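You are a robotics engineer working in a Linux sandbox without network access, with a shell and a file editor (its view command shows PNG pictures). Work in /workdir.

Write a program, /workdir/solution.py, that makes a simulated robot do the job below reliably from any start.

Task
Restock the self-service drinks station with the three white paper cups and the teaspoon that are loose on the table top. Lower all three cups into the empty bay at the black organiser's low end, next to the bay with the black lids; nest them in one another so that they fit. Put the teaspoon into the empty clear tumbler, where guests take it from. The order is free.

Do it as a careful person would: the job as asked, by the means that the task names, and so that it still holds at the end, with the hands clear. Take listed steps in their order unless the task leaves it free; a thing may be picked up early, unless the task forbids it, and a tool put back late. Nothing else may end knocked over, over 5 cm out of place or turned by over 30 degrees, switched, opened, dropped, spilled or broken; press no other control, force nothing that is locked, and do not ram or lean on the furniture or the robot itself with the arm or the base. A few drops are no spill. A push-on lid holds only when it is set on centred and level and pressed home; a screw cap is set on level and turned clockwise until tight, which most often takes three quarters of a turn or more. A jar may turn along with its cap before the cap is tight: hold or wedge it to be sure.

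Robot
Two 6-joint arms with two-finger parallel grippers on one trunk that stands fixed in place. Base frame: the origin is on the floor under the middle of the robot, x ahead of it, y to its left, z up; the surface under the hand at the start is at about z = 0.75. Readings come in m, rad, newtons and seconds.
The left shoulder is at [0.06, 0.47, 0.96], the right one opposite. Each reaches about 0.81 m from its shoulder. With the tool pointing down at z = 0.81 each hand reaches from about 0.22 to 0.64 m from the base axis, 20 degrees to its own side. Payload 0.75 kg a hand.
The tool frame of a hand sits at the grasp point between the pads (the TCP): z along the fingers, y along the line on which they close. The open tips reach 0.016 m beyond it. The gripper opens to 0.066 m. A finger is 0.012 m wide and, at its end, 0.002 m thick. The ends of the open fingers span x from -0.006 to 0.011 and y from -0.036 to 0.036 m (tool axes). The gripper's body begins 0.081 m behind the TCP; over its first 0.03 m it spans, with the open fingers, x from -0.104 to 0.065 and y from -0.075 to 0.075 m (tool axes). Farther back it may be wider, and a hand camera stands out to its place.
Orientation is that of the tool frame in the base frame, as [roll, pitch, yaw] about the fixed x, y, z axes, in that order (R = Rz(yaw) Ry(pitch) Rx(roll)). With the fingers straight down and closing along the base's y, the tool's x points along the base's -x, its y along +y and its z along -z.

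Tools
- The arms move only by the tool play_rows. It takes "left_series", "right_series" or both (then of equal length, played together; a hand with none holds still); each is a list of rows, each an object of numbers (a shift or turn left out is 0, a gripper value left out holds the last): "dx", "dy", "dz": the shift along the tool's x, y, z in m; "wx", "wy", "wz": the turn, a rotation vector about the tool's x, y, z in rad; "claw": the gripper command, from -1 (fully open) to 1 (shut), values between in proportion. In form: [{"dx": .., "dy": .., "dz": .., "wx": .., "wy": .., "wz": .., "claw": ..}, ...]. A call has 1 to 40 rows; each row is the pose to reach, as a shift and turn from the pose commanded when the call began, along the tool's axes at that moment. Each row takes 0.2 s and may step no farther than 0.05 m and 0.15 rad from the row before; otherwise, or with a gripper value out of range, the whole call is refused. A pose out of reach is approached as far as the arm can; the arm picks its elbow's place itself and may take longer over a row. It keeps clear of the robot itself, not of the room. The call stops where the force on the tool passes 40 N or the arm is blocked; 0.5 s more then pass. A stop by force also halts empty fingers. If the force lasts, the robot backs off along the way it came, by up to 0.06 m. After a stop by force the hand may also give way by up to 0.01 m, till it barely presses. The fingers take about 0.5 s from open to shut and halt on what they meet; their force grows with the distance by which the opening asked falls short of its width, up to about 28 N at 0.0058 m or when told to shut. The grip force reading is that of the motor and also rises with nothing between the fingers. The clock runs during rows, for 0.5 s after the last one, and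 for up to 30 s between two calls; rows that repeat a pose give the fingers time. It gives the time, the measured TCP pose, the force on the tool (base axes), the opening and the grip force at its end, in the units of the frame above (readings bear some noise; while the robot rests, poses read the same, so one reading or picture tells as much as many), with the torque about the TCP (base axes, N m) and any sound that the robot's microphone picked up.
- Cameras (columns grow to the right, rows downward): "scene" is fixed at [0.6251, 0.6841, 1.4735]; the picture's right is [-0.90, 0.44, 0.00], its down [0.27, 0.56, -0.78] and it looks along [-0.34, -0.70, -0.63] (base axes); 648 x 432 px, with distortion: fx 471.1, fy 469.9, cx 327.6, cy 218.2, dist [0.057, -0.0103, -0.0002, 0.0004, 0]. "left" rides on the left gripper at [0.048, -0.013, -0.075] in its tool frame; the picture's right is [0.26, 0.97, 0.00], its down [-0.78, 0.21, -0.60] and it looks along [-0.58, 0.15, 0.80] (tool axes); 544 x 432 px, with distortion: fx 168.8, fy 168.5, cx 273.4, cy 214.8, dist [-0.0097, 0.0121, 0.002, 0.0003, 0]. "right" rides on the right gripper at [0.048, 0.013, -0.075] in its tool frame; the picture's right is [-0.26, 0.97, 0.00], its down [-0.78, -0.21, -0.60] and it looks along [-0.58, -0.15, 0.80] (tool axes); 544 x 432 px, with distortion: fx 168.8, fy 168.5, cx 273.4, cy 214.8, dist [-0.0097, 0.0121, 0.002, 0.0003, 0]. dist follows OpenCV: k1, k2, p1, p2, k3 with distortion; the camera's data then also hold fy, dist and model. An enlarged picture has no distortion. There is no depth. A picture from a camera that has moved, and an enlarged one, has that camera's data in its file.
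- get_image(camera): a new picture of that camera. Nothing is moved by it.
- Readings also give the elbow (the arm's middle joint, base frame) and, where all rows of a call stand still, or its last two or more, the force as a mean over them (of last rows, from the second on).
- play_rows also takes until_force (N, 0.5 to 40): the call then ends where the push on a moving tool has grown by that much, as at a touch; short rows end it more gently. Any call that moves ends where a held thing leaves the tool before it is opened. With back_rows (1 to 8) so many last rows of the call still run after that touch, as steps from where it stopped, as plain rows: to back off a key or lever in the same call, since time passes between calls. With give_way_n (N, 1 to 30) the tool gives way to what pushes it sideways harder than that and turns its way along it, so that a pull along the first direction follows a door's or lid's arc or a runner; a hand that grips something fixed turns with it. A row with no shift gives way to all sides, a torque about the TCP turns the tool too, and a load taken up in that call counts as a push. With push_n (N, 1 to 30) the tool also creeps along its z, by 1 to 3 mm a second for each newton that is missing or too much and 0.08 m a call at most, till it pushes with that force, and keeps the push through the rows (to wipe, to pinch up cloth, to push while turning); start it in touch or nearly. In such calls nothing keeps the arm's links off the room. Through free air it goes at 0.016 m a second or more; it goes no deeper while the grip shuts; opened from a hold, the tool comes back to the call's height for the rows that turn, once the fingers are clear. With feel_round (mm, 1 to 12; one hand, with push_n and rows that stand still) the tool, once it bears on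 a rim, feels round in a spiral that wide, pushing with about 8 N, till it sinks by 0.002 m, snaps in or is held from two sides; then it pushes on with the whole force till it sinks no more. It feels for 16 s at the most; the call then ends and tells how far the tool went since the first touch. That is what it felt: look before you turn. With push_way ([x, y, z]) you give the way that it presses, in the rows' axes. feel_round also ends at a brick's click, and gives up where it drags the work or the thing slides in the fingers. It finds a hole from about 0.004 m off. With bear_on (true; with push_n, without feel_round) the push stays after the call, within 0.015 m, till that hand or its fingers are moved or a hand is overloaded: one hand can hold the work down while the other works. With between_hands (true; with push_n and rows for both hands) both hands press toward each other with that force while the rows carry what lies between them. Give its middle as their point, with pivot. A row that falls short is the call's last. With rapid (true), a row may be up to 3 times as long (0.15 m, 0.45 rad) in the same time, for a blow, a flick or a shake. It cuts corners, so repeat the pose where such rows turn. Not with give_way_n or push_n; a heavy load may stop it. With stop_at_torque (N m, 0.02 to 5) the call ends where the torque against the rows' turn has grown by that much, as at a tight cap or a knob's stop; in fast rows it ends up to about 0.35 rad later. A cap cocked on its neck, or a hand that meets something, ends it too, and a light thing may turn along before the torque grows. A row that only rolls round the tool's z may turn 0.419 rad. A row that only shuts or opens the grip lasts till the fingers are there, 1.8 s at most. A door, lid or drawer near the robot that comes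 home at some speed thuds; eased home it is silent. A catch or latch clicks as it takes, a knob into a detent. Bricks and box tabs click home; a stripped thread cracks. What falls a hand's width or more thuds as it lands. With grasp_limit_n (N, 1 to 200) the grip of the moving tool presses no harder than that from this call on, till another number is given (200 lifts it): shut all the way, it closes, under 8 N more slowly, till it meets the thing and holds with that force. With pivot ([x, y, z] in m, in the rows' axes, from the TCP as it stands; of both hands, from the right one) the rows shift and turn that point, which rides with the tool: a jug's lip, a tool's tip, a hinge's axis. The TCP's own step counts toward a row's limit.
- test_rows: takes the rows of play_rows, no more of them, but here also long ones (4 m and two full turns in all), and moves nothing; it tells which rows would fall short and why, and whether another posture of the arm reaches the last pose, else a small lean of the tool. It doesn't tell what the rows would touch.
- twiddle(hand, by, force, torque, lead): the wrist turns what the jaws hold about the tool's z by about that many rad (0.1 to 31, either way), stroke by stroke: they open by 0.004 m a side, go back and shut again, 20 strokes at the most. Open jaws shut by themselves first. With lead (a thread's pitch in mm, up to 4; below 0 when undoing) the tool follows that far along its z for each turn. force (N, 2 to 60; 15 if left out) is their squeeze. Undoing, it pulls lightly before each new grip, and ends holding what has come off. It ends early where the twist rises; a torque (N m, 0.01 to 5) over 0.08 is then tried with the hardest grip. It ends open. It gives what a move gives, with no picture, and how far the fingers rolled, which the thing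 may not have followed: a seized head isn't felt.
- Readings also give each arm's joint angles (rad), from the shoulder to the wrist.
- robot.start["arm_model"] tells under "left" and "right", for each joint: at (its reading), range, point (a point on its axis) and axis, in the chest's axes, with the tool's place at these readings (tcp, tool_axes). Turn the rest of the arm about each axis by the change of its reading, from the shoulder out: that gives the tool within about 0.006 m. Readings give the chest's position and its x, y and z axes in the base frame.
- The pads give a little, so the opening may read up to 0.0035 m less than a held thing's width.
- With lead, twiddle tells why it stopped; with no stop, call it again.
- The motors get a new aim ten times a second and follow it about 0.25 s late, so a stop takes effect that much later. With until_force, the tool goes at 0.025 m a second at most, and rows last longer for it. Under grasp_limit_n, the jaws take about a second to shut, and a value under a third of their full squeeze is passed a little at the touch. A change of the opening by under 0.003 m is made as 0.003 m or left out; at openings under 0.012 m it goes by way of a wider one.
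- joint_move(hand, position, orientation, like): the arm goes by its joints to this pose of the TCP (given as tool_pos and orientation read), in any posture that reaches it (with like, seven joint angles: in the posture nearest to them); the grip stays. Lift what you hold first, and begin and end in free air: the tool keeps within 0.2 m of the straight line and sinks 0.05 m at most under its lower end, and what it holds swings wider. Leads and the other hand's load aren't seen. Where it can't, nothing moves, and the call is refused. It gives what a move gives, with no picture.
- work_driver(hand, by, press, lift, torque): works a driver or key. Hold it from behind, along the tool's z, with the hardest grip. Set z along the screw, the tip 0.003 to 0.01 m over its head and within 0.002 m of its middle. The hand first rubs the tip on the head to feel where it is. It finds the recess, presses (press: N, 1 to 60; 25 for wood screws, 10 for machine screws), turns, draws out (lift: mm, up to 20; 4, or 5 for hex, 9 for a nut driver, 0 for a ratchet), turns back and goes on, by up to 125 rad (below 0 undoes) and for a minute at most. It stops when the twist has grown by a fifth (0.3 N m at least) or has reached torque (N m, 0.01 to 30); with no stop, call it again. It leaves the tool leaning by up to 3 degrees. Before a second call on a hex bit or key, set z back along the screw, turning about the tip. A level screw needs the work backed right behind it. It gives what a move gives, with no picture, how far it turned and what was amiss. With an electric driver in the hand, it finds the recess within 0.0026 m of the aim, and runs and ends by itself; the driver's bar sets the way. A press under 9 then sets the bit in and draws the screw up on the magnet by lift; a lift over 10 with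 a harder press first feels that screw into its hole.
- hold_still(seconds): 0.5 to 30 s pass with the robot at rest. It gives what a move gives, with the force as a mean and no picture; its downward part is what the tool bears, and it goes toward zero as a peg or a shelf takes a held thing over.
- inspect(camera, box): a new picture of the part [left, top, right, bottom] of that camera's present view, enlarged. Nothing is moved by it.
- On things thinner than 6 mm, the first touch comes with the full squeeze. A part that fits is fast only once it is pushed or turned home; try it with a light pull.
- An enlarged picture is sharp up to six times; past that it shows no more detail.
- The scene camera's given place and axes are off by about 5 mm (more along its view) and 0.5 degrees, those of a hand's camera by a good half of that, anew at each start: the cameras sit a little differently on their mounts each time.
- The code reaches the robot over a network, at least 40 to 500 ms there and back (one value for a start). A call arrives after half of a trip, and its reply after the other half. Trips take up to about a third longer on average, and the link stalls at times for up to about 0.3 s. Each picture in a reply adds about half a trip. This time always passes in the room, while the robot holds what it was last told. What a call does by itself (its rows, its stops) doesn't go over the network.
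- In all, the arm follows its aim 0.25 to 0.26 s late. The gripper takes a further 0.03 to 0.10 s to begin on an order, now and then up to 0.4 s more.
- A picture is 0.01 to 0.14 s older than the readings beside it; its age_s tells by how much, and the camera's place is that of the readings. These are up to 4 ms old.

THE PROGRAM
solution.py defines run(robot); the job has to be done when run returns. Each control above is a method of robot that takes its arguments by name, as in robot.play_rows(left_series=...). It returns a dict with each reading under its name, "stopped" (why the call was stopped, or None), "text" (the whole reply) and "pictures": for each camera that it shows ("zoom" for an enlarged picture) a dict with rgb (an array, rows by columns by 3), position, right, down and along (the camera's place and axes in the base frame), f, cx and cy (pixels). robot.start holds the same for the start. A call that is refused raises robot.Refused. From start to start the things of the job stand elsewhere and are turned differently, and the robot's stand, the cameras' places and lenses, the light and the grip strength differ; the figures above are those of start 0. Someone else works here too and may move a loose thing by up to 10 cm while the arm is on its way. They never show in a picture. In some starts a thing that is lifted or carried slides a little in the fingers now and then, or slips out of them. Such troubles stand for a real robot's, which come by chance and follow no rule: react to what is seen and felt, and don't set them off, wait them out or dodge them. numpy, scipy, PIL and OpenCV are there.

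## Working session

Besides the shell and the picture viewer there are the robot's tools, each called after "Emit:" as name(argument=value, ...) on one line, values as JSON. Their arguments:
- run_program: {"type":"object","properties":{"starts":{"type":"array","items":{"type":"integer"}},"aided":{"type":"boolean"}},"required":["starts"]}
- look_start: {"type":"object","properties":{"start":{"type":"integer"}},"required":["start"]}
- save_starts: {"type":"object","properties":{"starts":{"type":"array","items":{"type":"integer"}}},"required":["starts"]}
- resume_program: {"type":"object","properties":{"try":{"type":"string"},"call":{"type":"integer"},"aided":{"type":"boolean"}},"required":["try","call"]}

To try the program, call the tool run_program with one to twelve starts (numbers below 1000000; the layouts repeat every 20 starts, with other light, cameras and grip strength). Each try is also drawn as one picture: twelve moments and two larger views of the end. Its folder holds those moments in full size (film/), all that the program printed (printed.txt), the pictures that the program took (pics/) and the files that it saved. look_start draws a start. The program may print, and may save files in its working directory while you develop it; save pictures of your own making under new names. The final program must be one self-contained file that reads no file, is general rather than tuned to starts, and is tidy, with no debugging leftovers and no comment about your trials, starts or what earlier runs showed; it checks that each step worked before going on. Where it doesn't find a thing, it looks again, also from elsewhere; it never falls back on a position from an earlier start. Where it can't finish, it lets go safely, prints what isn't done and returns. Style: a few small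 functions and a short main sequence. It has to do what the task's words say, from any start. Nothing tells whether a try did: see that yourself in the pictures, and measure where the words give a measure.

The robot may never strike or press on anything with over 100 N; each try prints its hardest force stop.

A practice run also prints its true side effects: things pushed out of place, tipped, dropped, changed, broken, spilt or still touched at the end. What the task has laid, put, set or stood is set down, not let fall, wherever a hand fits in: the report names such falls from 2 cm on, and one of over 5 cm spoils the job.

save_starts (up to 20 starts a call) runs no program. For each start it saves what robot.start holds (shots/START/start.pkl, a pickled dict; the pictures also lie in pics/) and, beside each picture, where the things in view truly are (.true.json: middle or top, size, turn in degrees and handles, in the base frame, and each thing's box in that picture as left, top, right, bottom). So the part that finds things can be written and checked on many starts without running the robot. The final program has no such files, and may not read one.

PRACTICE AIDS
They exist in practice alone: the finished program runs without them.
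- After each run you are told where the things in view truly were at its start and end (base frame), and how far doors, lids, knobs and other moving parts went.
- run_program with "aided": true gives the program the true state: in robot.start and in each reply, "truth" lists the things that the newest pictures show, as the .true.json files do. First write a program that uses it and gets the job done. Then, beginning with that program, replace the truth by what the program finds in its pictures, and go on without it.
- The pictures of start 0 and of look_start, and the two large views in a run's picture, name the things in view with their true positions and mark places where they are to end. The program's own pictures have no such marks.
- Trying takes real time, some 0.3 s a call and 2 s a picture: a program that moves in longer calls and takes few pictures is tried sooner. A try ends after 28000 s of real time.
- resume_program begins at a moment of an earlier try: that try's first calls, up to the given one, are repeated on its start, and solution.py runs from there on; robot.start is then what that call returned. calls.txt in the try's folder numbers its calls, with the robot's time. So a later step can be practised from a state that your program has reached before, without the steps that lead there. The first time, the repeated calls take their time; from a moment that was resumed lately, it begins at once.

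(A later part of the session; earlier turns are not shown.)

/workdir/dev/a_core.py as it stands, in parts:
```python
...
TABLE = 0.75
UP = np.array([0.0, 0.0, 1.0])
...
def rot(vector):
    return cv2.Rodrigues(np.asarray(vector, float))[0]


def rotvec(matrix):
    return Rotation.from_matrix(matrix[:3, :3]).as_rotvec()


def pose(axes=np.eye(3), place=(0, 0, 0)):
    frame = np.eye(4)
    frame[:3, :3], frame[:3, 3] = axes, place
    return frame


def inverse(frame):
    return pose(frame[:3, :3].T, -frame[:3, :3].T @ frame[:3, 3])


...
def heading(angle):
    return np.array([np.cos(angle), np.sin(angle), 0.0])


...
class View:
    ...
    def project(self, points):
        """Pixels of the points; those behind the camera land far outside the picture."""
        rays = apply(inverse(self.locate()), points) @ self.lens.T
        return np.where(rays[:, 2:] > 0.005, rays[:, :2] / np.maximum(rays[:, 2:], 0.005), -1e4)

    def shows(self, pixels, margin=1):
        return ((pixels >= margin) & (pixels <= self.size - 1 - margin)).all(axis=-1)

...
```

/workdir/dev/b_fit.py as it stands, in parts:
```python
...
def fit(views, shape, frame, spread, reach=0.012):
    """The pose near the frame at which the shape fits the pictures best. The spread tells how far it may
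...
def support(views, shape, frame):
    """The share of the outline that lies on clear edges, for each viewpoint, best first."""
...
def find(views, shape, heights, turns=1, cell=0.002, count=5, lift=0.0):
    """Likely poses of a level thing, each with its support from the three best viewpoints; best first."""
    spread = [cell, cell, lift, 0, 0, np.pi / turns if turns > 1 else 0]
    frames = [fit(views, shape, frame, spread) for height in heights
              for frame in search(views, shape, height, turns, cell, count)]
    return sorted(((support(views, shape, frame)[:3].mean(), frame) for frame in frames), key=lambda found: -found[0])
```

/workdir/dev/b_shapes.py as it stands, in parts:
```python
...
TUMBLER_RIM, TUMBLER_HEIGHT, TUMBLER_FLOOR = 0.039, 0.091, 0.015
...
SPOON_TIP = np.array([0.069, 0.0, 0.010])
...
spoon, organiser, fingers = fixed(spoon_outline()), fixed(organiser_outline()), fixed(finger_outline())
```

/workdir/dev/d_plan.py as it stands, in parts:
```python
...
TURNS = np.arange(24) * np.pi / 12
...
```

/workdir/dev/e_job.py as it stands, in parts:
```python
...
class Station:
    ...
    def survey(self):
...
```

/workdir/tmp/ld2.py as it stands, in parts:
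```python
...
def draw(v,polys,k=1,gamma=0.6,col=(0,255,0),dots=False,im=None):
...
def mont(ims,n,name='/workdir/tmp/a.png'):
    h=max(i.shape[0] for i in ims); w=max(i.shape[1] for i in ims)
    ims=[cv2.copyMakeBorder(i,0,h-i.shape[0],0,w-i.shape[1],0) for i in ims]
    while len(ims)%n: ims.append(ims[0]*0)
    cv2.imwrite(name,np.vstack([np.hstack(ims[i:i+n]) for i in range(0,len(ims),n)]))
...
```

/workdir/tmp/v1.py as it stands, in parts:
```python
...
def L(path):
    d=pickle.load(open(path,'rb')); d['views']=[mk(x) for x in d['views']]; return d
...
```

```bash
cd /workdir; cat dev/e_job.py; cat dev/debug.py
```

```text
# ---------------------------------------------------------------- where things go

class Bay:
    """The empty bay, or the top of the cups that stand in it already."""

    def __init__(self, layout):
        self.first = layout.stack is None
        self.shape, self.frame = (organiser, layout.organiser) if self.first else (cup_rim, layout.stack)
        self.spread = [0.003, 0.003, 0, 0, 0, 0.01] if self.first else [0.004, 0.004, 0.002, 0.02, 0.02, 0]
        self.least = 0.2 if self.first else 0.4
        self.floor = apply(inverse(layout.organiser), layout.bay)
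        self.rise = 0.115 if self.first else CUP_HEIGHT - NEST_STEP + 0.015

    def poses(self):
        if self.first:
            return Cup.standing(apply(self.frame, self.floor) + 0.001 * UP)
        return Cup.standing(self.frame[:3, 3] + (NEST_STEP + 0.004 - CUP_HEIGHT) * UP)


class Tumbler:
    shape, spread, least, rise = staticmethod(tumbler_rim), [0.004, 0.004, 0.001, 0, 0, 0], 0.45, 0.095

    def __init__(self, layout):
        self.frame = layout.tumbler

    def poses(self):
        return Spoon.leaning(self.frame)


class Spot:
    """A free place on the table."""
    frame, rise = None, 0.03

    def __init__(self, kind, place):
        self.poses = lambda: kind.standing(np.r_[place[:2], TABLE + 0.001])


# ---------------------------------------------------------------- the job

class Station:
    """The robot at work: its cameras and arms, and what it last found on the table."""

    def __init__(self, robot):
        self.scene, self.hands = SceneCamera(robot), [Hand(robot, "left"), Hand(robot, "right")]
        self.spoon_placed = False
        for hand in self.hands:
            hand.jump(parked(hand))
        calibrate(self.scene, self.hands)

    def survey(self):
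        views = []
        for hand in self.hands:
            for x, y, z, lean in SURVEY_POSES:
                hand.follow(hand.sweep(hand.posture(pose(tool_down(0, lean), [x, hand.side * y, z]))), hand.OPEN)
                views.append(hand.enlarged(HAND_VIEW))
            hand.follow(hand.sweep(parked(hand)))
        self.layout = Layout(views + self.scene.tiles(), not self.spoon_placed)
        return self.layout

    def look(self, hand, points):
        """Close pictures of the points by the hand's camera and the scene camera."""
        around = np.concatenate([points + 0.01 * way for way in np.r_[np.eye(3), -np.eye(3)]])
        return hand.look_at(around) + self.scene.look_at(around)

    def confirm(self, hand, shape, frame, spread, least):
        """The exact pose of a thing that ought to be at the frame."""
        views = self.look(hand, apply(frame, shape(apply(inverse(frame), self.scene.given[:3, 3]))[:, :3]))
        frame = fit(views, shape, frame, spread)
        if support(views, shape, frame)[:2].mean() < least:
            raise Trouble("a thing is not where it was")
        return frame

    def grip_now(self, hand, kind, grip):
        """How the hand holds the thing by now."""
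        frame = self.confirm(hand, kind.shape, hand.tool() @ inverse(grip), kind.in_hand, 0.3)
        return inverse(frame) @ hand.tool()

    def choose(self, kind, frame, place):
        """The hand and grip with which the thing is taken and put in its place most easily."""
        here, there = self.layout.blocks(frame), self.layout.blocks(frame, place.frame)
        options = [(ease(hand, frame @ grip, kind.approach(frame), here) - cost, cost, hand, grip)
                   for hand in self.hands for grip, cost in kind.grips()]
        best = -np.inf, None, None
        for score, cost, hand, grip in sorted(options, key=lambda option: -option[0])[:60]:
            if score > best[0] + 0.02:
                score = min(score, best_target(hand, grip, place.poses(), place.rise, there)[0] + 0.15 - cost)
                best = max(best, (score, hand, grip), key=lambda option: option[0])
        if best[1] is None:
            raise Trouble(f"no hand can bring the {kind.name} to its place")
        return best[1:]

    def pick_up(self, hand, kind, frame, grip):
        hover = lambda: shifted(frame @ grip, kind.approach(frame))
        up, across, down = route(hand, hand.posture(hover()), GRIPPER, self.layout.blocks())
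        for path in (up + across, down):
            hand.follow(path, kind.opening)
            frame = self.confirm(hand, kind.shape, frame, kind.at_rest, 0.4)
        hand.move(hover(), within=0.002)
        hand.move(frame @ grip, step=0.005, within=0.0015)
        hand.grip(0)
        hand.move(shifted(hand.tool(), 0.015 * UP), step=0.005)
        return self.grip_now(hand, kind, grip)

    def set_down(self, hand, kind, grip, place, blocks):
        score, target = best_target(hand, grip, place.poses(), place.rise, self.layout.blocks(place.frame))
        if score == -np.inf:
            raise Trouble(f"the {hand.name} hand cannot bring the {kind.name} to its place")
        turn = np.argmin([np.abs(target - other).sum() for other in place.poses()])
        tool = lambda height: shifted(place.poses()[turn] @ grip, height * UP)
        points = np.r_[GRIPPER, apply(inverse(grip), kind.body)]
        up, across, down = route(hand, hand.posture(tool(place.rise)), points, blocks)
        hand.follow(up + across + down)
        if place.frame is not None:
            place.frame = self.confirm(hand, place.shape, place.frame, place.spread, place.least)
        grip = self.grip_now(hand, kind, grip)
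        hand.move(tool(place.rise), within=0.002)
        hand.move(tool(0.03), step=0.007)
        grip = self.grip_now(hand, kind, grip)
        hand.move(tool(0.025), within=0.0015)
        hand.move(tool(0), step=0.004, within=0.0015)
        hand.grip(0.022)
        hand.move(shifted(hand.tool(), 0.04 * UP), step=0.007)

    def withdraw(self, hand):
        """Takes the hand up and out of the way."""
        hand.follow(way_up(hand, hand.angles, GRIPPER, TABLE + 0.24, self.layout.blocks()) or [])
        hand.follow(hand.sweep(parked(hand)))
        if not hand.aim_known:
            hand.jump(parked(hand))

    def transfer(self, kind, frame, place):
        hand, grip = self.choose(kind, frame, place)
        blocks = self.layout.blocks(frame)
        try:
            grip = self.pick_up(hand, kind, frame, grip)
            self.layout.cups = [other for other in self.layout.cups if other is not frame]
            self.set_down(hand, kind, grip, place, blocks)
            self.spoon_placed |= kind is Spoon
        except Trouble as trouble:
            print(trouble)
            if 0.0003 < hand.width < 0.012:
                self.set_down(hand, kind, grip, Spot(kind, frame[:3, 3]), blocks)
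        self.withdraw(hand)


def run(robot):
    station = Station(robot)
    for _ in range(9):
        layout = station.survey()
        try:
            if layout.cups and layout.bay is not None:
                station.transfer(Cup, min(layout.cups, key=lambda frame: apart(frame, layout.organiser)), Bay(layout))
            elif layout.spoon is not None and layout.tumbler is not None:
                station.transfer(Spoon, layout.spoon, Tumbler(layout))
            else:
                break
        except Trouble as trouble:
            print(trouble)
            break


import pickle, time, traceback
np.set_printoptions(suppress=True, precision=3, linewidth=200)
_init = View.__init__
def _view_init(self, picture, locate):
    _init(self, picture, locate); self.picture = picture
View.__init__ = _view_init
def _dump(v): return dict(jpg=cv2.imencode('.jpg', v.picture['rgb'], [1, 97])[1], f=v.picture['f'], cx=v.picture['cx'], cy=v.picture['cy'], cam=v.locate())
D = dict(n=0, call=0, t=0, truth={}, last=None, views=None)
class Proxy:
    def __init__(self, robot): self.r = robot; self.start = robot.start; self.Refused = robot.Refused
    def __getattr__(self, name):
        def call(**kw):
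            reply = getattr(self.r, name)(**kw)
            D['call'] += 1; D['t'] = reply.get('t', D['t']); D['last'] = reply
            if reply.get('stopped'): print('   STOP', D['call'], reply['stopped'], '|', reply['text'][:300].replace('\n', ' '))
            elif 'ound' in reply['text'] or 'thud' in reply['text']: print('   SOUND', D['call'], [l for l in reply['text'].split('\n') if 'ound' in l or 'thud' in l][:2])
            T = [t for t in reply.get('truth', []) if t['name'] in ('paper cup', 'teaspoon', 'tumbler') or 'bay' in t['name']]
            for t in T:
                p = np.array(t.get('centre', t.get('top')))
                old = D['truth'].setdefault(t['name'], [])
                if not any(np.linalg.norm(p - o) < 0.003 for o in old):
                    old.append(p); print('      truth', D['call'], name, t['name'], p, 'tilt', t.get('tilt'), 'yaw', t.get('yaw'), t.get('foot_top_z'))
            return reply
        return call
def _save(tag, views, **more):
    D['n'] += 1
    pickle.dump(dict(views=[_dump(v) for v in views], **more), open(f'{D["n"]:03d}_{tag}.pkl', 'wb'))
    return D['n']
_layout = Layout.__init__
def _layout_init(self, views, *a):
    t0 = time.process_time(); _layout(self, views, *a)
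    f = lambda x: None if x is None else x[:3, 3]
    print(f'[{_save("survey", views)}] call {D["call"]} t {D["t"]:.0f} cpu {time.process_time() - t0:.0f} cups', [np.r_[c[:3, 3], c[2, 2]] for c in self.cups], 'stack', f(self.stack), 'bay', self.bay, 'tumbler', f(self.tumbler), 'spoon', f(self.spoon))
Layout.__init__ = _layout_init
_look = Station.look
def _look2(self, hand, points):
    D['views'] = _look(self, hand, points); return D['views']
Station.look = _look2
_confirm = Station.confirm
def _confirm2(self, hand, shape, frame, spread, least):
    name = [k for k, v in globals().items() if v is shape][0]
    new = _confirm(self, hand, shape, frame, spread, -1)
    sup = support(D['views'], shape, new)
    n = _save(name, D['views'], frame=frame, new=new, tool=hand.tool(), spread=spread)
    print(f'  [{n}] call {D["call"]} {name} d', np.round(difference(frame, new) * 1000).astype(int), 'at', new[:3, 3], 'sup', np.round(sup[:2], 2), 'w', hand.width)
    if sup[:2].mean() < least: raise Trouble('not there')
    return new
Station.confirm = _confirm2
_choose = Station.choose
def _choose2(self, kind, frame, place):
    t0 = time.process_time(); hand, grip = _choose(self, kind, frame, place)
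    print('  choose', kind.name, hand.name, 'q', hand.posture(frame @ grip), 'lean', round(np.arccos(-grip[2, 2]), 2), 'cpu', round(time.process_time() - t0)); return hand, grip
Station.choose = _choose2
_grip = Hand.grip
def _grip2(self, width):
    _grip(self, width); print('  grip', width, 'call', D['call'], 'w', self.width, 'tool', self.tool()[:3, 3], 'q', self.angles, 'F', D['last'][self.name + '_ft_force'], D['last'][self.name + '_grasp_force'])
Hand.grip = _grip2
_run = run
def run(robot):
    try: _run(Proxy(robot))
    except Exception: print(traceback.format_exc())
```

View /workdir/start0/pics/000_scene.png

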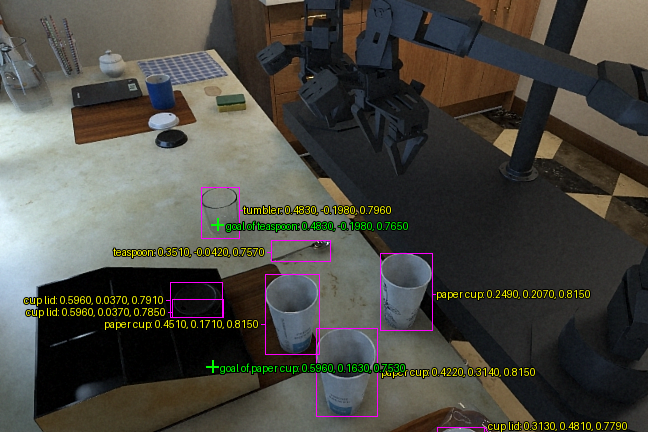

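```bash
cd /workdir; ls runs tmp shots | head -120; cat tmp/ld2.py tmp/ld3.py tmp/p2.py tmp/v1.py; ls runs/007_start0 | head -80
```

```text
runs:
002_start0
003_start0
003_start5
004_start1
004_start3
005_start0
006_start0
006_start11
006_start12
006_start14
006_start15
006_start18
006_start19
006_start2
006_start4
006_start6
006_start7
006_start9
007_start0
007_start1
007_start10
007_start11
007_start2
007_start3
007_start4
007_start5
007_start6
007_start7
007_start8
007_start9
008_start0
008_start10
008_start7

shots:
0
1
10
11
12
13
14
15
16
17
18
19
2
3
4
5
6
7
8
9

tmp:
a.png
c1.py
c2.py
c3.py
c4.py
c5.py
cal0.pkl
cal5.pkl
dev_v1
e1.py
e10.py
e11.py
e2.py
e3.py
e4.py
e5.py
e6.py
e7.py
e8.py
e9.py
f1.py
f2.py
f3.py
f4.py
f5.py
f6.py
g1.py
g2.py
geo.py
l1.py
ld.py
ld2.py
ld3.py
m0.png
m1.png
m2.png
m3.png
o0
o5
oldfit.py
ortho0.png
ortho5.png
p1.py
p2.py
pairs0.pkl
pairs1.pkl
pairs10.pkl
pairs11.pkl
pairs2.pkl
pairs3.pkl
pairs4.pkl
pairs5.pkl
pairs6.pkl
pairs7.pkl
pairs8.pkl
pairs9.pkl
r2.py
reg0.pkl
reg5.pkl
rep.py
s1.py
s2.py
import sys,pickle,os
src=''.join(open('/workdir/dev/'+f).read() for f in sorted(os.listdir('/workdir/dev')) if f[1]=='_' and f.endswith('.py'))
exec(compile(src,'all','exec'))
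np.set_printoptions(suppress=True,precision=2,linewidth=180)
def mk(d):
    return View(dict(rgb=d['rgb'],f=d['focus'][0],fy=d['focus'][1],cx=d['centre'][0],cy=d['centre'][1],dist=d['dist']),lambda c=d['cam']:c)
def draw(v,polys,k=1,gamma=0.6,col=(0,255,0),dots=False,im=None):
    if im is None: im=cv2.resize((255*(v.rgb[...,::-1]/255)**gamma).astype(np.uint8),None,fx=k,fy=k,interpolation=cv2.INTER_CUBIC)
    for P in polys:
        uv=(v.project(np.array(P,float))+0.5)*k-0.5
        if dots:
            for u in uv:
                if abs(u).max()<9000: cv2.circle(im,tuple(np.round(u*16).astype(int)),16,col,-1,cv2.LINE_AA,4)
        elif np.abs(uv).max()<9000: cv2.polylines(im,[np.round(uv*16).astype(np.int32)],False,col,1,cv2.LINE_AA,4)
    return im
def mont(ims,n,name='/workdir/tmp/a.png'):
    h=max(i.shape[0] for i in ims); w=max(i.shape[1] for i in ims)
    ims=[cv2.copyMakeBorder(i,0,h-i.shape[0],0,w-i.shape[1],0) for i in ims]
    while len(ims)%n: ims.append(ims[0]*0)
    cv2.imwrite(name,np.vstack([np.hstack(ims[i:i+n]) for i in range(0,len(ims),n)]))
def boxlines(lo,hi):
    L=[]
    for ax in range(3):
        o=[i for i in range(3) if i!=ax]
        for a in (lo,hi):
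            for b in (lo,hi):
                p=np.zeros(3);q=np.zeros(3);p[ax]=lo[ax];q[ax]=hi[ax];p[o[0]]=q[o[0]]=a[o[0]];p[o[1]]=q[o[1]]=b[o[1]];L.append([p,q])
    return np.array(L)
from ld2 import *
import time
def mk(d):
    rgb=cv2.imdecode(d['jpg'],1)
    v=View(dict(rgb=rgb,f=d['f'],cx=d['cx'],cy=d['cy']),lambda c=d['cam']:c); v.rgb=rgb; return v
def load(path): return [mk(d) for d in pickle.load(open(path,'rb'))]
def truth(s):
    from truth import things
    T=things(s%20,'/workdir/shots')
    g=lambda n:[np.r_[t.get('centre',t.get('top'))[:2],np.radians(t['yaw'])] for t in T if n in t['name']]
    return dict(cup=g('paper cup'),tumbler=g('tumbler'),spoon=g('teaspoon'),organiser=[b[:3]+[-0.055,-0.056,np.pi/2] for b in g('bay')],fallen=[])
def show(v,shape,frame,k=1,im=None,col=(0,255,0),gamma=.6):
    return draw(v,[carried(frame,shape(apply(inverse(frame),v.eye)))[:,:3]],dots=True,k=k,im=im,col=col,gamma=gamma)
from ld3 import *
class R: start=pickle.load(open('/workdir/shots/0/start.pkl','rb'))
S=Station.__new__(Station); S.hands=[Hand(R,'left'),Hand(R,'right')]
for s in map(int,sys.argv[1:]):
    T=truth(s); L=S.layout=Layout.__new__(Layout)
    o=T['organiser'][0]; L.organiser=pose(place=[*o[:2],.75]); L.bay=apply(L.organiser,BAYS[0]+.003*UP); L.tumbler=pose(place=[*T['tumbler'][0][:2],.841]); L.cups=[pose(place=[*c[:2],.879]) for c in T['cup']]; L.stack=None
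    L.spoon=pose(rot(UP*T['spoon'][0][2]),[*T['spoon'][0][:2],.75])
    for k in range(4):
        t0=time.time()
        if k<3: kind,f,place=Cup,min(L.cups,key=lambda f:apart(f,L.organiser)),Bay(L)
        else: kind,f,place=Spoon,L.spoon,Tumbler(L)
        try:
            h,g=S.choose(kind,f,place); t1=time.time()-t0
            h.angles=parked(h); route(h,h.posture(shifted(f@g,kind.approach(f))),GRIPPER,L.blocks())
            q=h.angles=h.posture(f@g); B=L.blocks(f); L.cups=[c for c in L.cups if c is not f]
            sc,t=best_target(h,g,place.poses(),place.rise,L.blocks(place.frame))
            r=route(h,h.posture(shifted(t@g,place.rise*UP)),np.r_[GRIPPER,apply(inverse(g),kind.body)],B)
            print(s,k,h.name,round(np.arccos(-g[2,2]),2),q,h.posture(t@g),round(sc,2),[len(x) for x in r],round(t1,1))
        except Trouble as e: print(s,k,e)
        L.stack=pose(place=L.bay+(.129+.016*min(k,2))*UP)
from ld3 import *
def L(path):
    d=pickle.load(open(path,'rb')); d['views']=[mk(x) for x in d['views']]; return d
import glob
def G(run,n): return L(glob.glob(f'/workdir/runs/{run}/{n:03d}_*.pkl')[0])
if __name__=='__main__':
    ims=[]
    for a in sys.argv[1:]:
        r,s,n=a.split(':'); run=f'{int(r):03d}_start{s}'; d=G(run,int(n))
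        name=os.path.basename(glob.glob(f'/workdir/runs/{run}/{int(n):03d}_*.pkl')[0])[4:-4]
        for v in d['views']:
            ims.append(show(v,globals()[name],d['new']) if 'new' in d else draw(v,[]))
    ims=[cv2.resize(i,None,fx=380/i.shape[0],fy=380/i.shape[0],interpolation=cv2.INTER_AREA) for i in ims]
    mont(ims,4 if len(ims)>4 else 2)
001_survey.pkl
002_cup.pkl
003_cup.pkl
004_cup.pkl
005_organiser.pkl
006_cup.pkl
007_cup.pkl
008_survey.pkl
009_cup.pkl
010_cup.pkl
011_cup.pkl
012_cup_rim.pkl
013_cup.pkl
014_cup.pkl
015_survey.pkl
016_cup.pkl
017_cup.pkl
018_cup.pkl
019_cup_rim.pkl
020_cup.pkl
021_cup.pkl
022_survey.pkl
023_spoon.pkl
024_spoon.pkl
025_spoon.pkl
026_survey.pkl
027_spoon.pkl
028_spoon.pkl
029_spoon.pkl
030_tumbler_rim.pkl
031_spoon.pkl
032_spoon.pkl
033_survey.pkl
calls.txt
film
film.png
pics
printed.txt
solution.py
```

```bash
cd /workdir/tmp; cat t2.py | head -40; for s in 0 3 4 6 8 9 11; do ls ../runs/007_start$s/*survey.pkl | tail -1; done
cat > u1.py <<'E'
from v1 import *
ims=[]
for s in (0,3,4,9):
    p=sorted(glob.glob(f'/workdir/runs/007_start{s}/*survey.pkl'))[-1]
    V=L(p)['views']
    t=find(V,tumbler_rim,[TABLE+TUMBLER_HEIGHT],lift=0.001)[0][1]
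    n=0
    for v in V[::-1]:
        c=v.project((t[:3,3]-0.03*UP)[None])[0]
        if not v.shows(c,30) or n>=5: continue
        r=int(v.lens[0,0]*0.085/np.linalg.norm(v.eye-t[:3,3]))
        im=draw(v,[]); im=cv2.copyMakeBorder(im,r,r,r,r,0)[int(c[1]):int(c[1])+2*r,int(c[0]):int(c[0])+2*r]
        ims.append(cv2.resize(im,(240,240))); n+=1
    while len(ims)%5: ims.append(ims[0]*0)
mont(ims,5)
E
python u1.py
```

```text
from v1 import *
from collections import defaultdict
rng=np.random.default_rng(0); S=defaultdict(list)
for s in (0,2,3,4,6,7,8,9,11):
    for f in sorted(glob.glob(f'../runs/007_start{s}/*.pkl')):
        name=os.path.basename(f)[4:-4]
        if name=='survey': continue
        d=L(f); shape=globals()[name]; key=name+('_held' if name in('cup','spoon') and d['spread'][3]>=.05 else '')
        S[key,'true'].append(support(d['views'],shape,d['new'])[:2])
        if 'held' in key and rng.random()<.5: continue
        a=rng.uniform(0,6.28); fr=shifted(d['new'],rng.uniform(.025,.06)*heading(a)) if 'held' not in key else shifted(d['new'],.03*heading(a))
        S[key,'false'].append(support(d['views'],shape,fit(d['views'],shape,fr,d['spread']))[:2])
for k,v in sorted(S.items()):
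    v=np.array(v); m=v[:,0]+.5*v[:,1]
    print(k,len(v),'best',np.sort(v[:,0])[[0,1,2,-3,-2,-1]],'b+.5s',np.sort(m)[[0,1,2,-3,-2,-1]])
../runs/007_start0/033_survey.pkl
../runs/007_start3/029_survey.pkl
../runs/007_start4/029_survey.pkl
../runs/007_start6/035_survey.pkl
../runs/007_start8/036_survey.pkl
../runs/007_start9/029_survey.pkl
../runs/007_start11/052_survey.pkl
```

View /workdir/tmp/a.png

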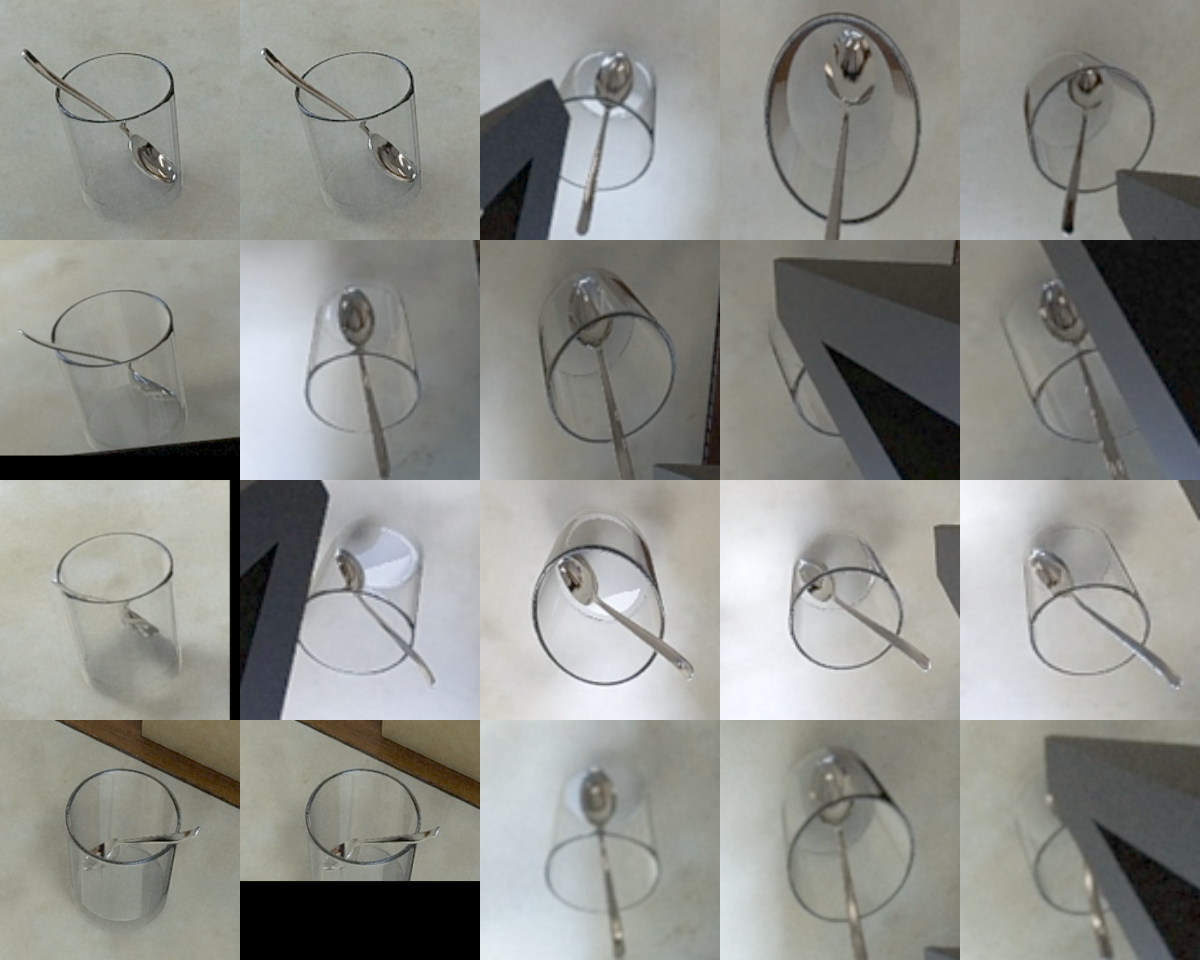

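```bash
cd /workdir/tmp; cat > u2.py <<'E'
from v1 import *
def leaning(t,turn,tilt=0.63,off=0.029):
    axes=rot(UP*turn)@rot([0,np.pi/2-tilt,0])
    return pose(axes,t[:3,3]-0.079*UP+off*heading(turn)-axes@SPOON_TIP)
for s in (0,3,4,6,8,9,11):
    P=sorted(glob.glob(f'/workdir/runs/007_start{s}/*survey.pkl'))
    for p in (P[0],P[-1]):
        V=L(p)['views']
        t=find(V,tumbler_rim,[TABLE+TUMBLER_HEIGHT],lift=0.001)[0][1]
        t0=time.time()
        fr=[fit(V,spoon,leaning(t,a),[.003,.003,.002,.1,.04,.1]) for a in TURNS]
        sc=np.array([support(V,spoon,f)[:3].mean() for f in fr]); i=sc.argmax()
        t1=time.time()-t0
        tab=find(V,spoon,[TABLE],turns=90,count=12)
        print(s,p[-14:],np.sort(sc)[::-1][:4],fr[i][:3,3]-t[:3,3],round(np.arccos(-fr[i][2,0]),2),'table',round(tab[0][0],2),round(tab[1][0],2),round(t1,1),flush=True)
E
python u2.py
```

```text
0 001_survey.pkl [0.47 0.39 0.36 0.36] [-0.01  0.02 -0.03] 0.74 table 0.7 0.38 18.8
0 033_survey.pkl [0.87 0.87 0.87 0.86] [ 0.02 -0.01 -0.03] 0.63 table 0.43 0.41 19.2
3 001_survey.pkl [0.39 0.39 0.38 0.38] [ 0.01  0.02 -0.03] 0.72 table 0.72 0.51 19.6
3 029_survey.pkl [0.86 0.85 0.84 0.82] [ 0.02  0.   -0.03] 0.63 table 0.43 0.42 19.4
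4 001_survey.pkl [0.53 0.48 0.47 0.47] [-0.02  0.01 -0.03] 0.62 table 0.71 0.54 20.4
4 029_survey.pkl [0.87 0.85 0.84 0.83] [ 0.01  0.02 -0.03] 0.59 table 0.52 0.52 18.9
6 001_survey.pkl [0.4  0.38 0.37 0.37] [-0.    0.02 -0.04] 0.61 table 0.74 0.47 13.7
6 035_survey.pkl [0.84 0.84 0.83 0.81] [ 0.01 -0.01 -0.03] 0.62 table 0.51 0.45 14.3
8 001_survey.pkl [0.55 0.54 0.52 0.51] [-0.01  0.01 -0.04] 0.66 table 0.74 0.42 26.5
8 036_survey.pkl [0.81 0.81 0.81 0.61] [ 0.02  0.01 -0.03] 0.64 table 0.34 0.32 25.1
9 001_survey.pkl [0.41 0.39 0.39 0.36] [-0.01 -0.   -0.04] 0.64 table 0.74 0.48 24.9
9 029_survey.pkl [0.75 0.74 0.73 0.58] [ 0.02 -0.   -0.03] 0.63 table 0.58 0.56 18.3
11 001_survey.pkl [0.38 0.36 0.36 0.35] [-0.02  0.   -0.03] 0.61 table 0.8 0.51 14.3
11 052_survey.pkl [0.44 0.41 0.39 0.38] [-0.02  0.01 -0.03] 0.55 table 0.86 0.52 13.7
```

```bash
cd /workdir/tmp; cat > u3.py <<'E'
from v1 import *
for s in (0,3,4,6,8,9,11):
    for f in sorted(glob.glob(f'../runs/007_start{s}/*spoon.pkl')):
        d=L(f); V=d['views']; sc=lambda x: support(V,spoon,x)[:2]@[1,.5]
        if d['spread'][3]>=.05:
            T=d['tool']; G0=inverse(T)@d['frame']
            fr=[fit(V,spoon,T@pose(rot([0,a,0]))@G0,d['spread']) for a in (0,-.15,.15,-.3,.3,-.45,.45)]
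            print(s,f[-13:-10],'held',np.array([sc(x) for x in fr]),'ang',np.array([rotvec(inverse(T)@x@inverse(G0))[1] for x in fr]))
        else:
            fr=[fit(V,spoon,d['frame']@pose(place=[a,0,0]),d['spread']) for a in (0,-.008,.008)]
            print(s,f[-13:-10],'rest',np.array([sc(x) for x in fr]),np.array([(inverse(d['frame'])@x)[0,3]*1000 for x in fr]))
E
python u3.py
```

```text
0 023 rest [1.32 1.34 1.33] [1.08 1.89 0.27]
0 024 rest [1.27 1.27 1.34] [ 0.06  0.69 -0.72]
0 025 held [1.07 1.01 1.02 1.05 0.91 0.77 0.73] ang [-0.    0.   -0.01 -0.02  0.15 -0.26  0.25]
0 027 rest [0.99 0.99 0.95] [-5.92 -6.04 -5.91]
0 028 rest [1.03 1.06 1.08] [3.9  3.95 3.83]
0 029 held [0.97 0.97 0.93 0.85 0.97 0.85 0.62] ang [-0.   -0.    0.04 -0.18  0.08 -0.16  0.29]
0 031 held [1.18 1.11 1.15 1.09 1.21 0.97 0.75] ang [-0.02 -0.06 -0.02 -0.06 -0.02 -0.09  0.29]
0 032 held [1.12 1.1  1.12 1.08 0.82 1.04 0.81] ang [ 0.02  0.01  0.02 -0.01  0.17 -0.07  0.42]
3 023 rest [1.09 1.06 1.08] [-0.13  0.07  0.17]
3 024 rest [0.97 0.86 0.72] [ 1.2  -2.16 -6.36]
3 025 held [0.78 0.6  0.66 0.62 0.66 0.45 0.71] ang [-0.03 -0.17  0.2  -0.2   0.49 -0.2   0.46]
3 027 held [1.08 1.09 1.06 0.79 1.09 0.82 0.77] ang [ 0.02  0.02  0.02 -0.19  0.03 -0.67  0.25]
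3 028 held [1.05 1.05 1.06 0.71 0.9  0.7  0.75] ang [ 0.01  0.01  0.01 -0.17 -0.   -0.18  0.26]
4 023 rest [1.34 1.36 1.36] [0.23 0.19 0.22]
4 024 rest [1.34 1.32 1.08] [-0.09  0.    3.7 ]
4 025 held [1.08 1.06 1.1  0.97 0.85 0.86 0.81] ang [ 0.01  0.01  0.01 -0.06  0.19 -0.19  0.46]
4 027 held [1.16 1.24 1.16 0.78 0.83 0.68 0.74] ang [-0.   -0.01 -0.01 -0.19  0.21 -0.42  0.62]
4 028 held [1.12 0.89 1.06 0.75 0.84 0.7  0.85] ang [ 0.   -0.01  0.01 -0.23  0.22 -0.46  0.61]
6 025 rest [1.34 1.29 1.32] [-0.65  0.07 -0.49]
6 026 rest [0.97 0.71 0.97] [  0.45 -15.46  -0.15]
6 027 held [0.88 0.88 0.75 0.84 0.73 0.64 0.66] ang [-0.15 -0.16  0.07 -0.11  0.17 -0.26  0.4 ]
6 029 rest [1.37 1.37 1.37] [-0.58 -0.26  0.11]
6 030 rest [0.82 0.73 0.86] [ -0.19 -14.93  -0.19]
6 031 held [0.88 0.85 0.75 0.73 0.7  0.72 0.68] ang [-0.01 -0.01  0.16 -0.22  0.14 -0.22  0.29]
6 033 held [1.01 1.04 0.99 0.84 0.82 0.81 0.77] ang [-0.02 -0.02 -0.01 -0.09  0.16 -0.28  0.17]
6 034 held [0.97 0.95 0.98 0.83 0.97 0.79 0.77] ang [ 0.01  0.01  0.01 -0.11  0.01 -0.15  0.26]
8 023 rest [1.38 1.37 1.38] [-1.44 -0.28 -0.55]
8 024 rest [1.32 1.32 1.33] [0.58 0.7  0.73]
8 025 held [1.16 0.97 1.16 1.14 1.09 0.82 1.01] ang [ 0.   -0.02  0.    0.    0.04 -0.59  0.22]
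8 027 held [0.94 0.96 0.96 0.92 0.9  0.85 0.68] ang [-0.03 -0.03 -0.03 -0.22  0.12 -0.21  0.22]
8 028 held [1.03 1.01 1.   0.92 0.9  0.77 0.85] ang [-0.01 -0.01 -0.01 -0.11  0.03 -0.15  0.06]
8 030 rest [1.24 1.19 1.23] [-1.05 -4.4  -0.57]
8 031 rest [1.14 1.12 1.15] [-0.02 -0.65  0.23]
8 032 held [0.97 0.99 0.97 0.83 1.   0.73 0.67] ang [-0.01 -0.02 -0.02 -0.17 -0.01 -0.18  0.31]
8 034 held [1.19 1.19 1.18 1.17 1.06 0.89 0.7 ] ang [ 0.02  0.02  0.02  0.02  0.01 -0.17  0.28]
8 035 held [1.05 0.99 1.03 1.   0.92 0.75 0.71] ang [-0.02 -0.02 -0.02 -0.01  0.03 -0.2   0.47]
9 023 rest [1.14 1.16 1.14] [0.97 1.67 1.2 ]
9 024 rest [1.29 1.31 1.27] [-0.85 -0.75 -0.99]
9 025 held [1.14 1.12 1.1  0.87 0.92 0.7  0.88] ang [-0.02 -0.02 -0.02 -0.02  0.11 -0.35  0.12]
9 027 held [1.17 1.17 1.14 0.97 0.85 0.65 0.86] ang [ 0.02  0.02  0.02 -0.01  0.3  -0.44  0.28]
9 028 held [1.09 1.02 1.06 0.79 1.04 0.84 0.79] ang [-0.01  0.01 -0.01 -0.03 -0.02 -0.67  0.31]
11 025 rest [1.44 1.12 1.41] [  0.15 -11.92  -0.25]
11 026 rest [1.13 1.08 1.07] [0.72 1.37 1.27]
11 027 held [0.77 0.66 0.79 0.64 0.68 0.69 0.64] ang [-0.03 -0.11 -0.03 -0.08  0.11 -0.43  0.14]
11 029 held [1.01 0.67 1.01 0.72 0.82 0.66 0.64] ang [ 0.02 -0.08  0.02 -0.12  0.1  -0.16  0.24]
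11 030 held [0.95 0.85 0.85 0.74 0.99 0.68 0.67] ang [ 0.01 -0.11 -0.04 -0.11  0.01 -0.15  0.23]
11 032 rest [1.31 1.29 1.31] [0.56 0.5  0.59]
11 033 rest [1.08 1.05 1.06] [0.48 0.69 0.64]
11 034 held [0.89 0.92 0.9  0.82 0.71 0.69 0.62] ang [-0.   -0.02  0.01 -0.01  0.08 -0.04  0.23]
11 036 held [0.81 0.9  0.79 0.68 0.92 0.62 0.51] ang [-0.   -0.02  0.03 -0.33 -0.02 -0.37  0.36]
11 037 held [0.83 0.75 0.77 0.72 0.78 0.61 0.47] ang [ 0.    0.01  0.   -0.09  0.06 -0.49  0.32]
11 039 rest [1.1  1.12 0.98] [ 0.81 -3.7  -6.99]
11 040 rest [1.05 1.01 1.01] [-2.14 -2.45 -2.5 ]
11 041 held [0.77 0.69 0.82 0.79 0.84 0.73 0.68] ang [ 0.08 -0.19  0.1  -0.12  0.09 -0.56  0.24]
11 043 held [0.87 0.7  0.79 0.71 0.74 0.74 0.68] ang [-0.11 -0.1  -0.08 -0.12  0.09 -0.24  0.17]
11 044 held [0.84 0.86 0.97 0.75 0.64 0.54 0.62] ang [-0.    0.    0.01 -0.04  0.09 -0.15  0.23]
11 046 rest [1.32 0.95 1.29] [  0.36 -10.22   0.23]
11 047 rest [1.03 0.96 1.01] [ 1.71 -4.63  2.01]
11 048 held [0.81 0.8  0.81 0.87 0.75 0.65 0.77] ang [-0.04 -0.08 -0.04 -0.09 -0.06 -0.15  0.18]
11 050 held [0.81 0.85 0.77 0.68 0.77 0.78 0.67] ang [ 0.03  0.03  0.05  0.    0.07 -0.47  0.36]
11 051 held [0.84 0.8  0.82 0.83 0.81 0.78 0.7 ] ang [-0.01 -0.01 -0.01 -0.02  0.01 -0.42  0.2 ]
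11 053 rest [1.38 1.11 1.32] [ 0.47 -6.33 -0.44]
11 054 rest [1.05 1.   0.97] [1.4  1.9  1.68]
11 055 held [0.77 0.74 0.79 0.73 0.61 0.79 0.64] ang [-0.04 -0.06 -0.04 -0.06  0.15 -0.35  0.22]
11 057 held [1.05 1.14 1.06 0.71 0.64 0.66 0.56] ang [ 0.02  0.02  0.02 -0.32  0.23 -0.49  0.38]
11 058 held [1.05 1.01 1.03 0.71 0.71 0.76 0.68] ang [-0.    0.   -0.   -0.4   0.28 -0.35  0.36]
```

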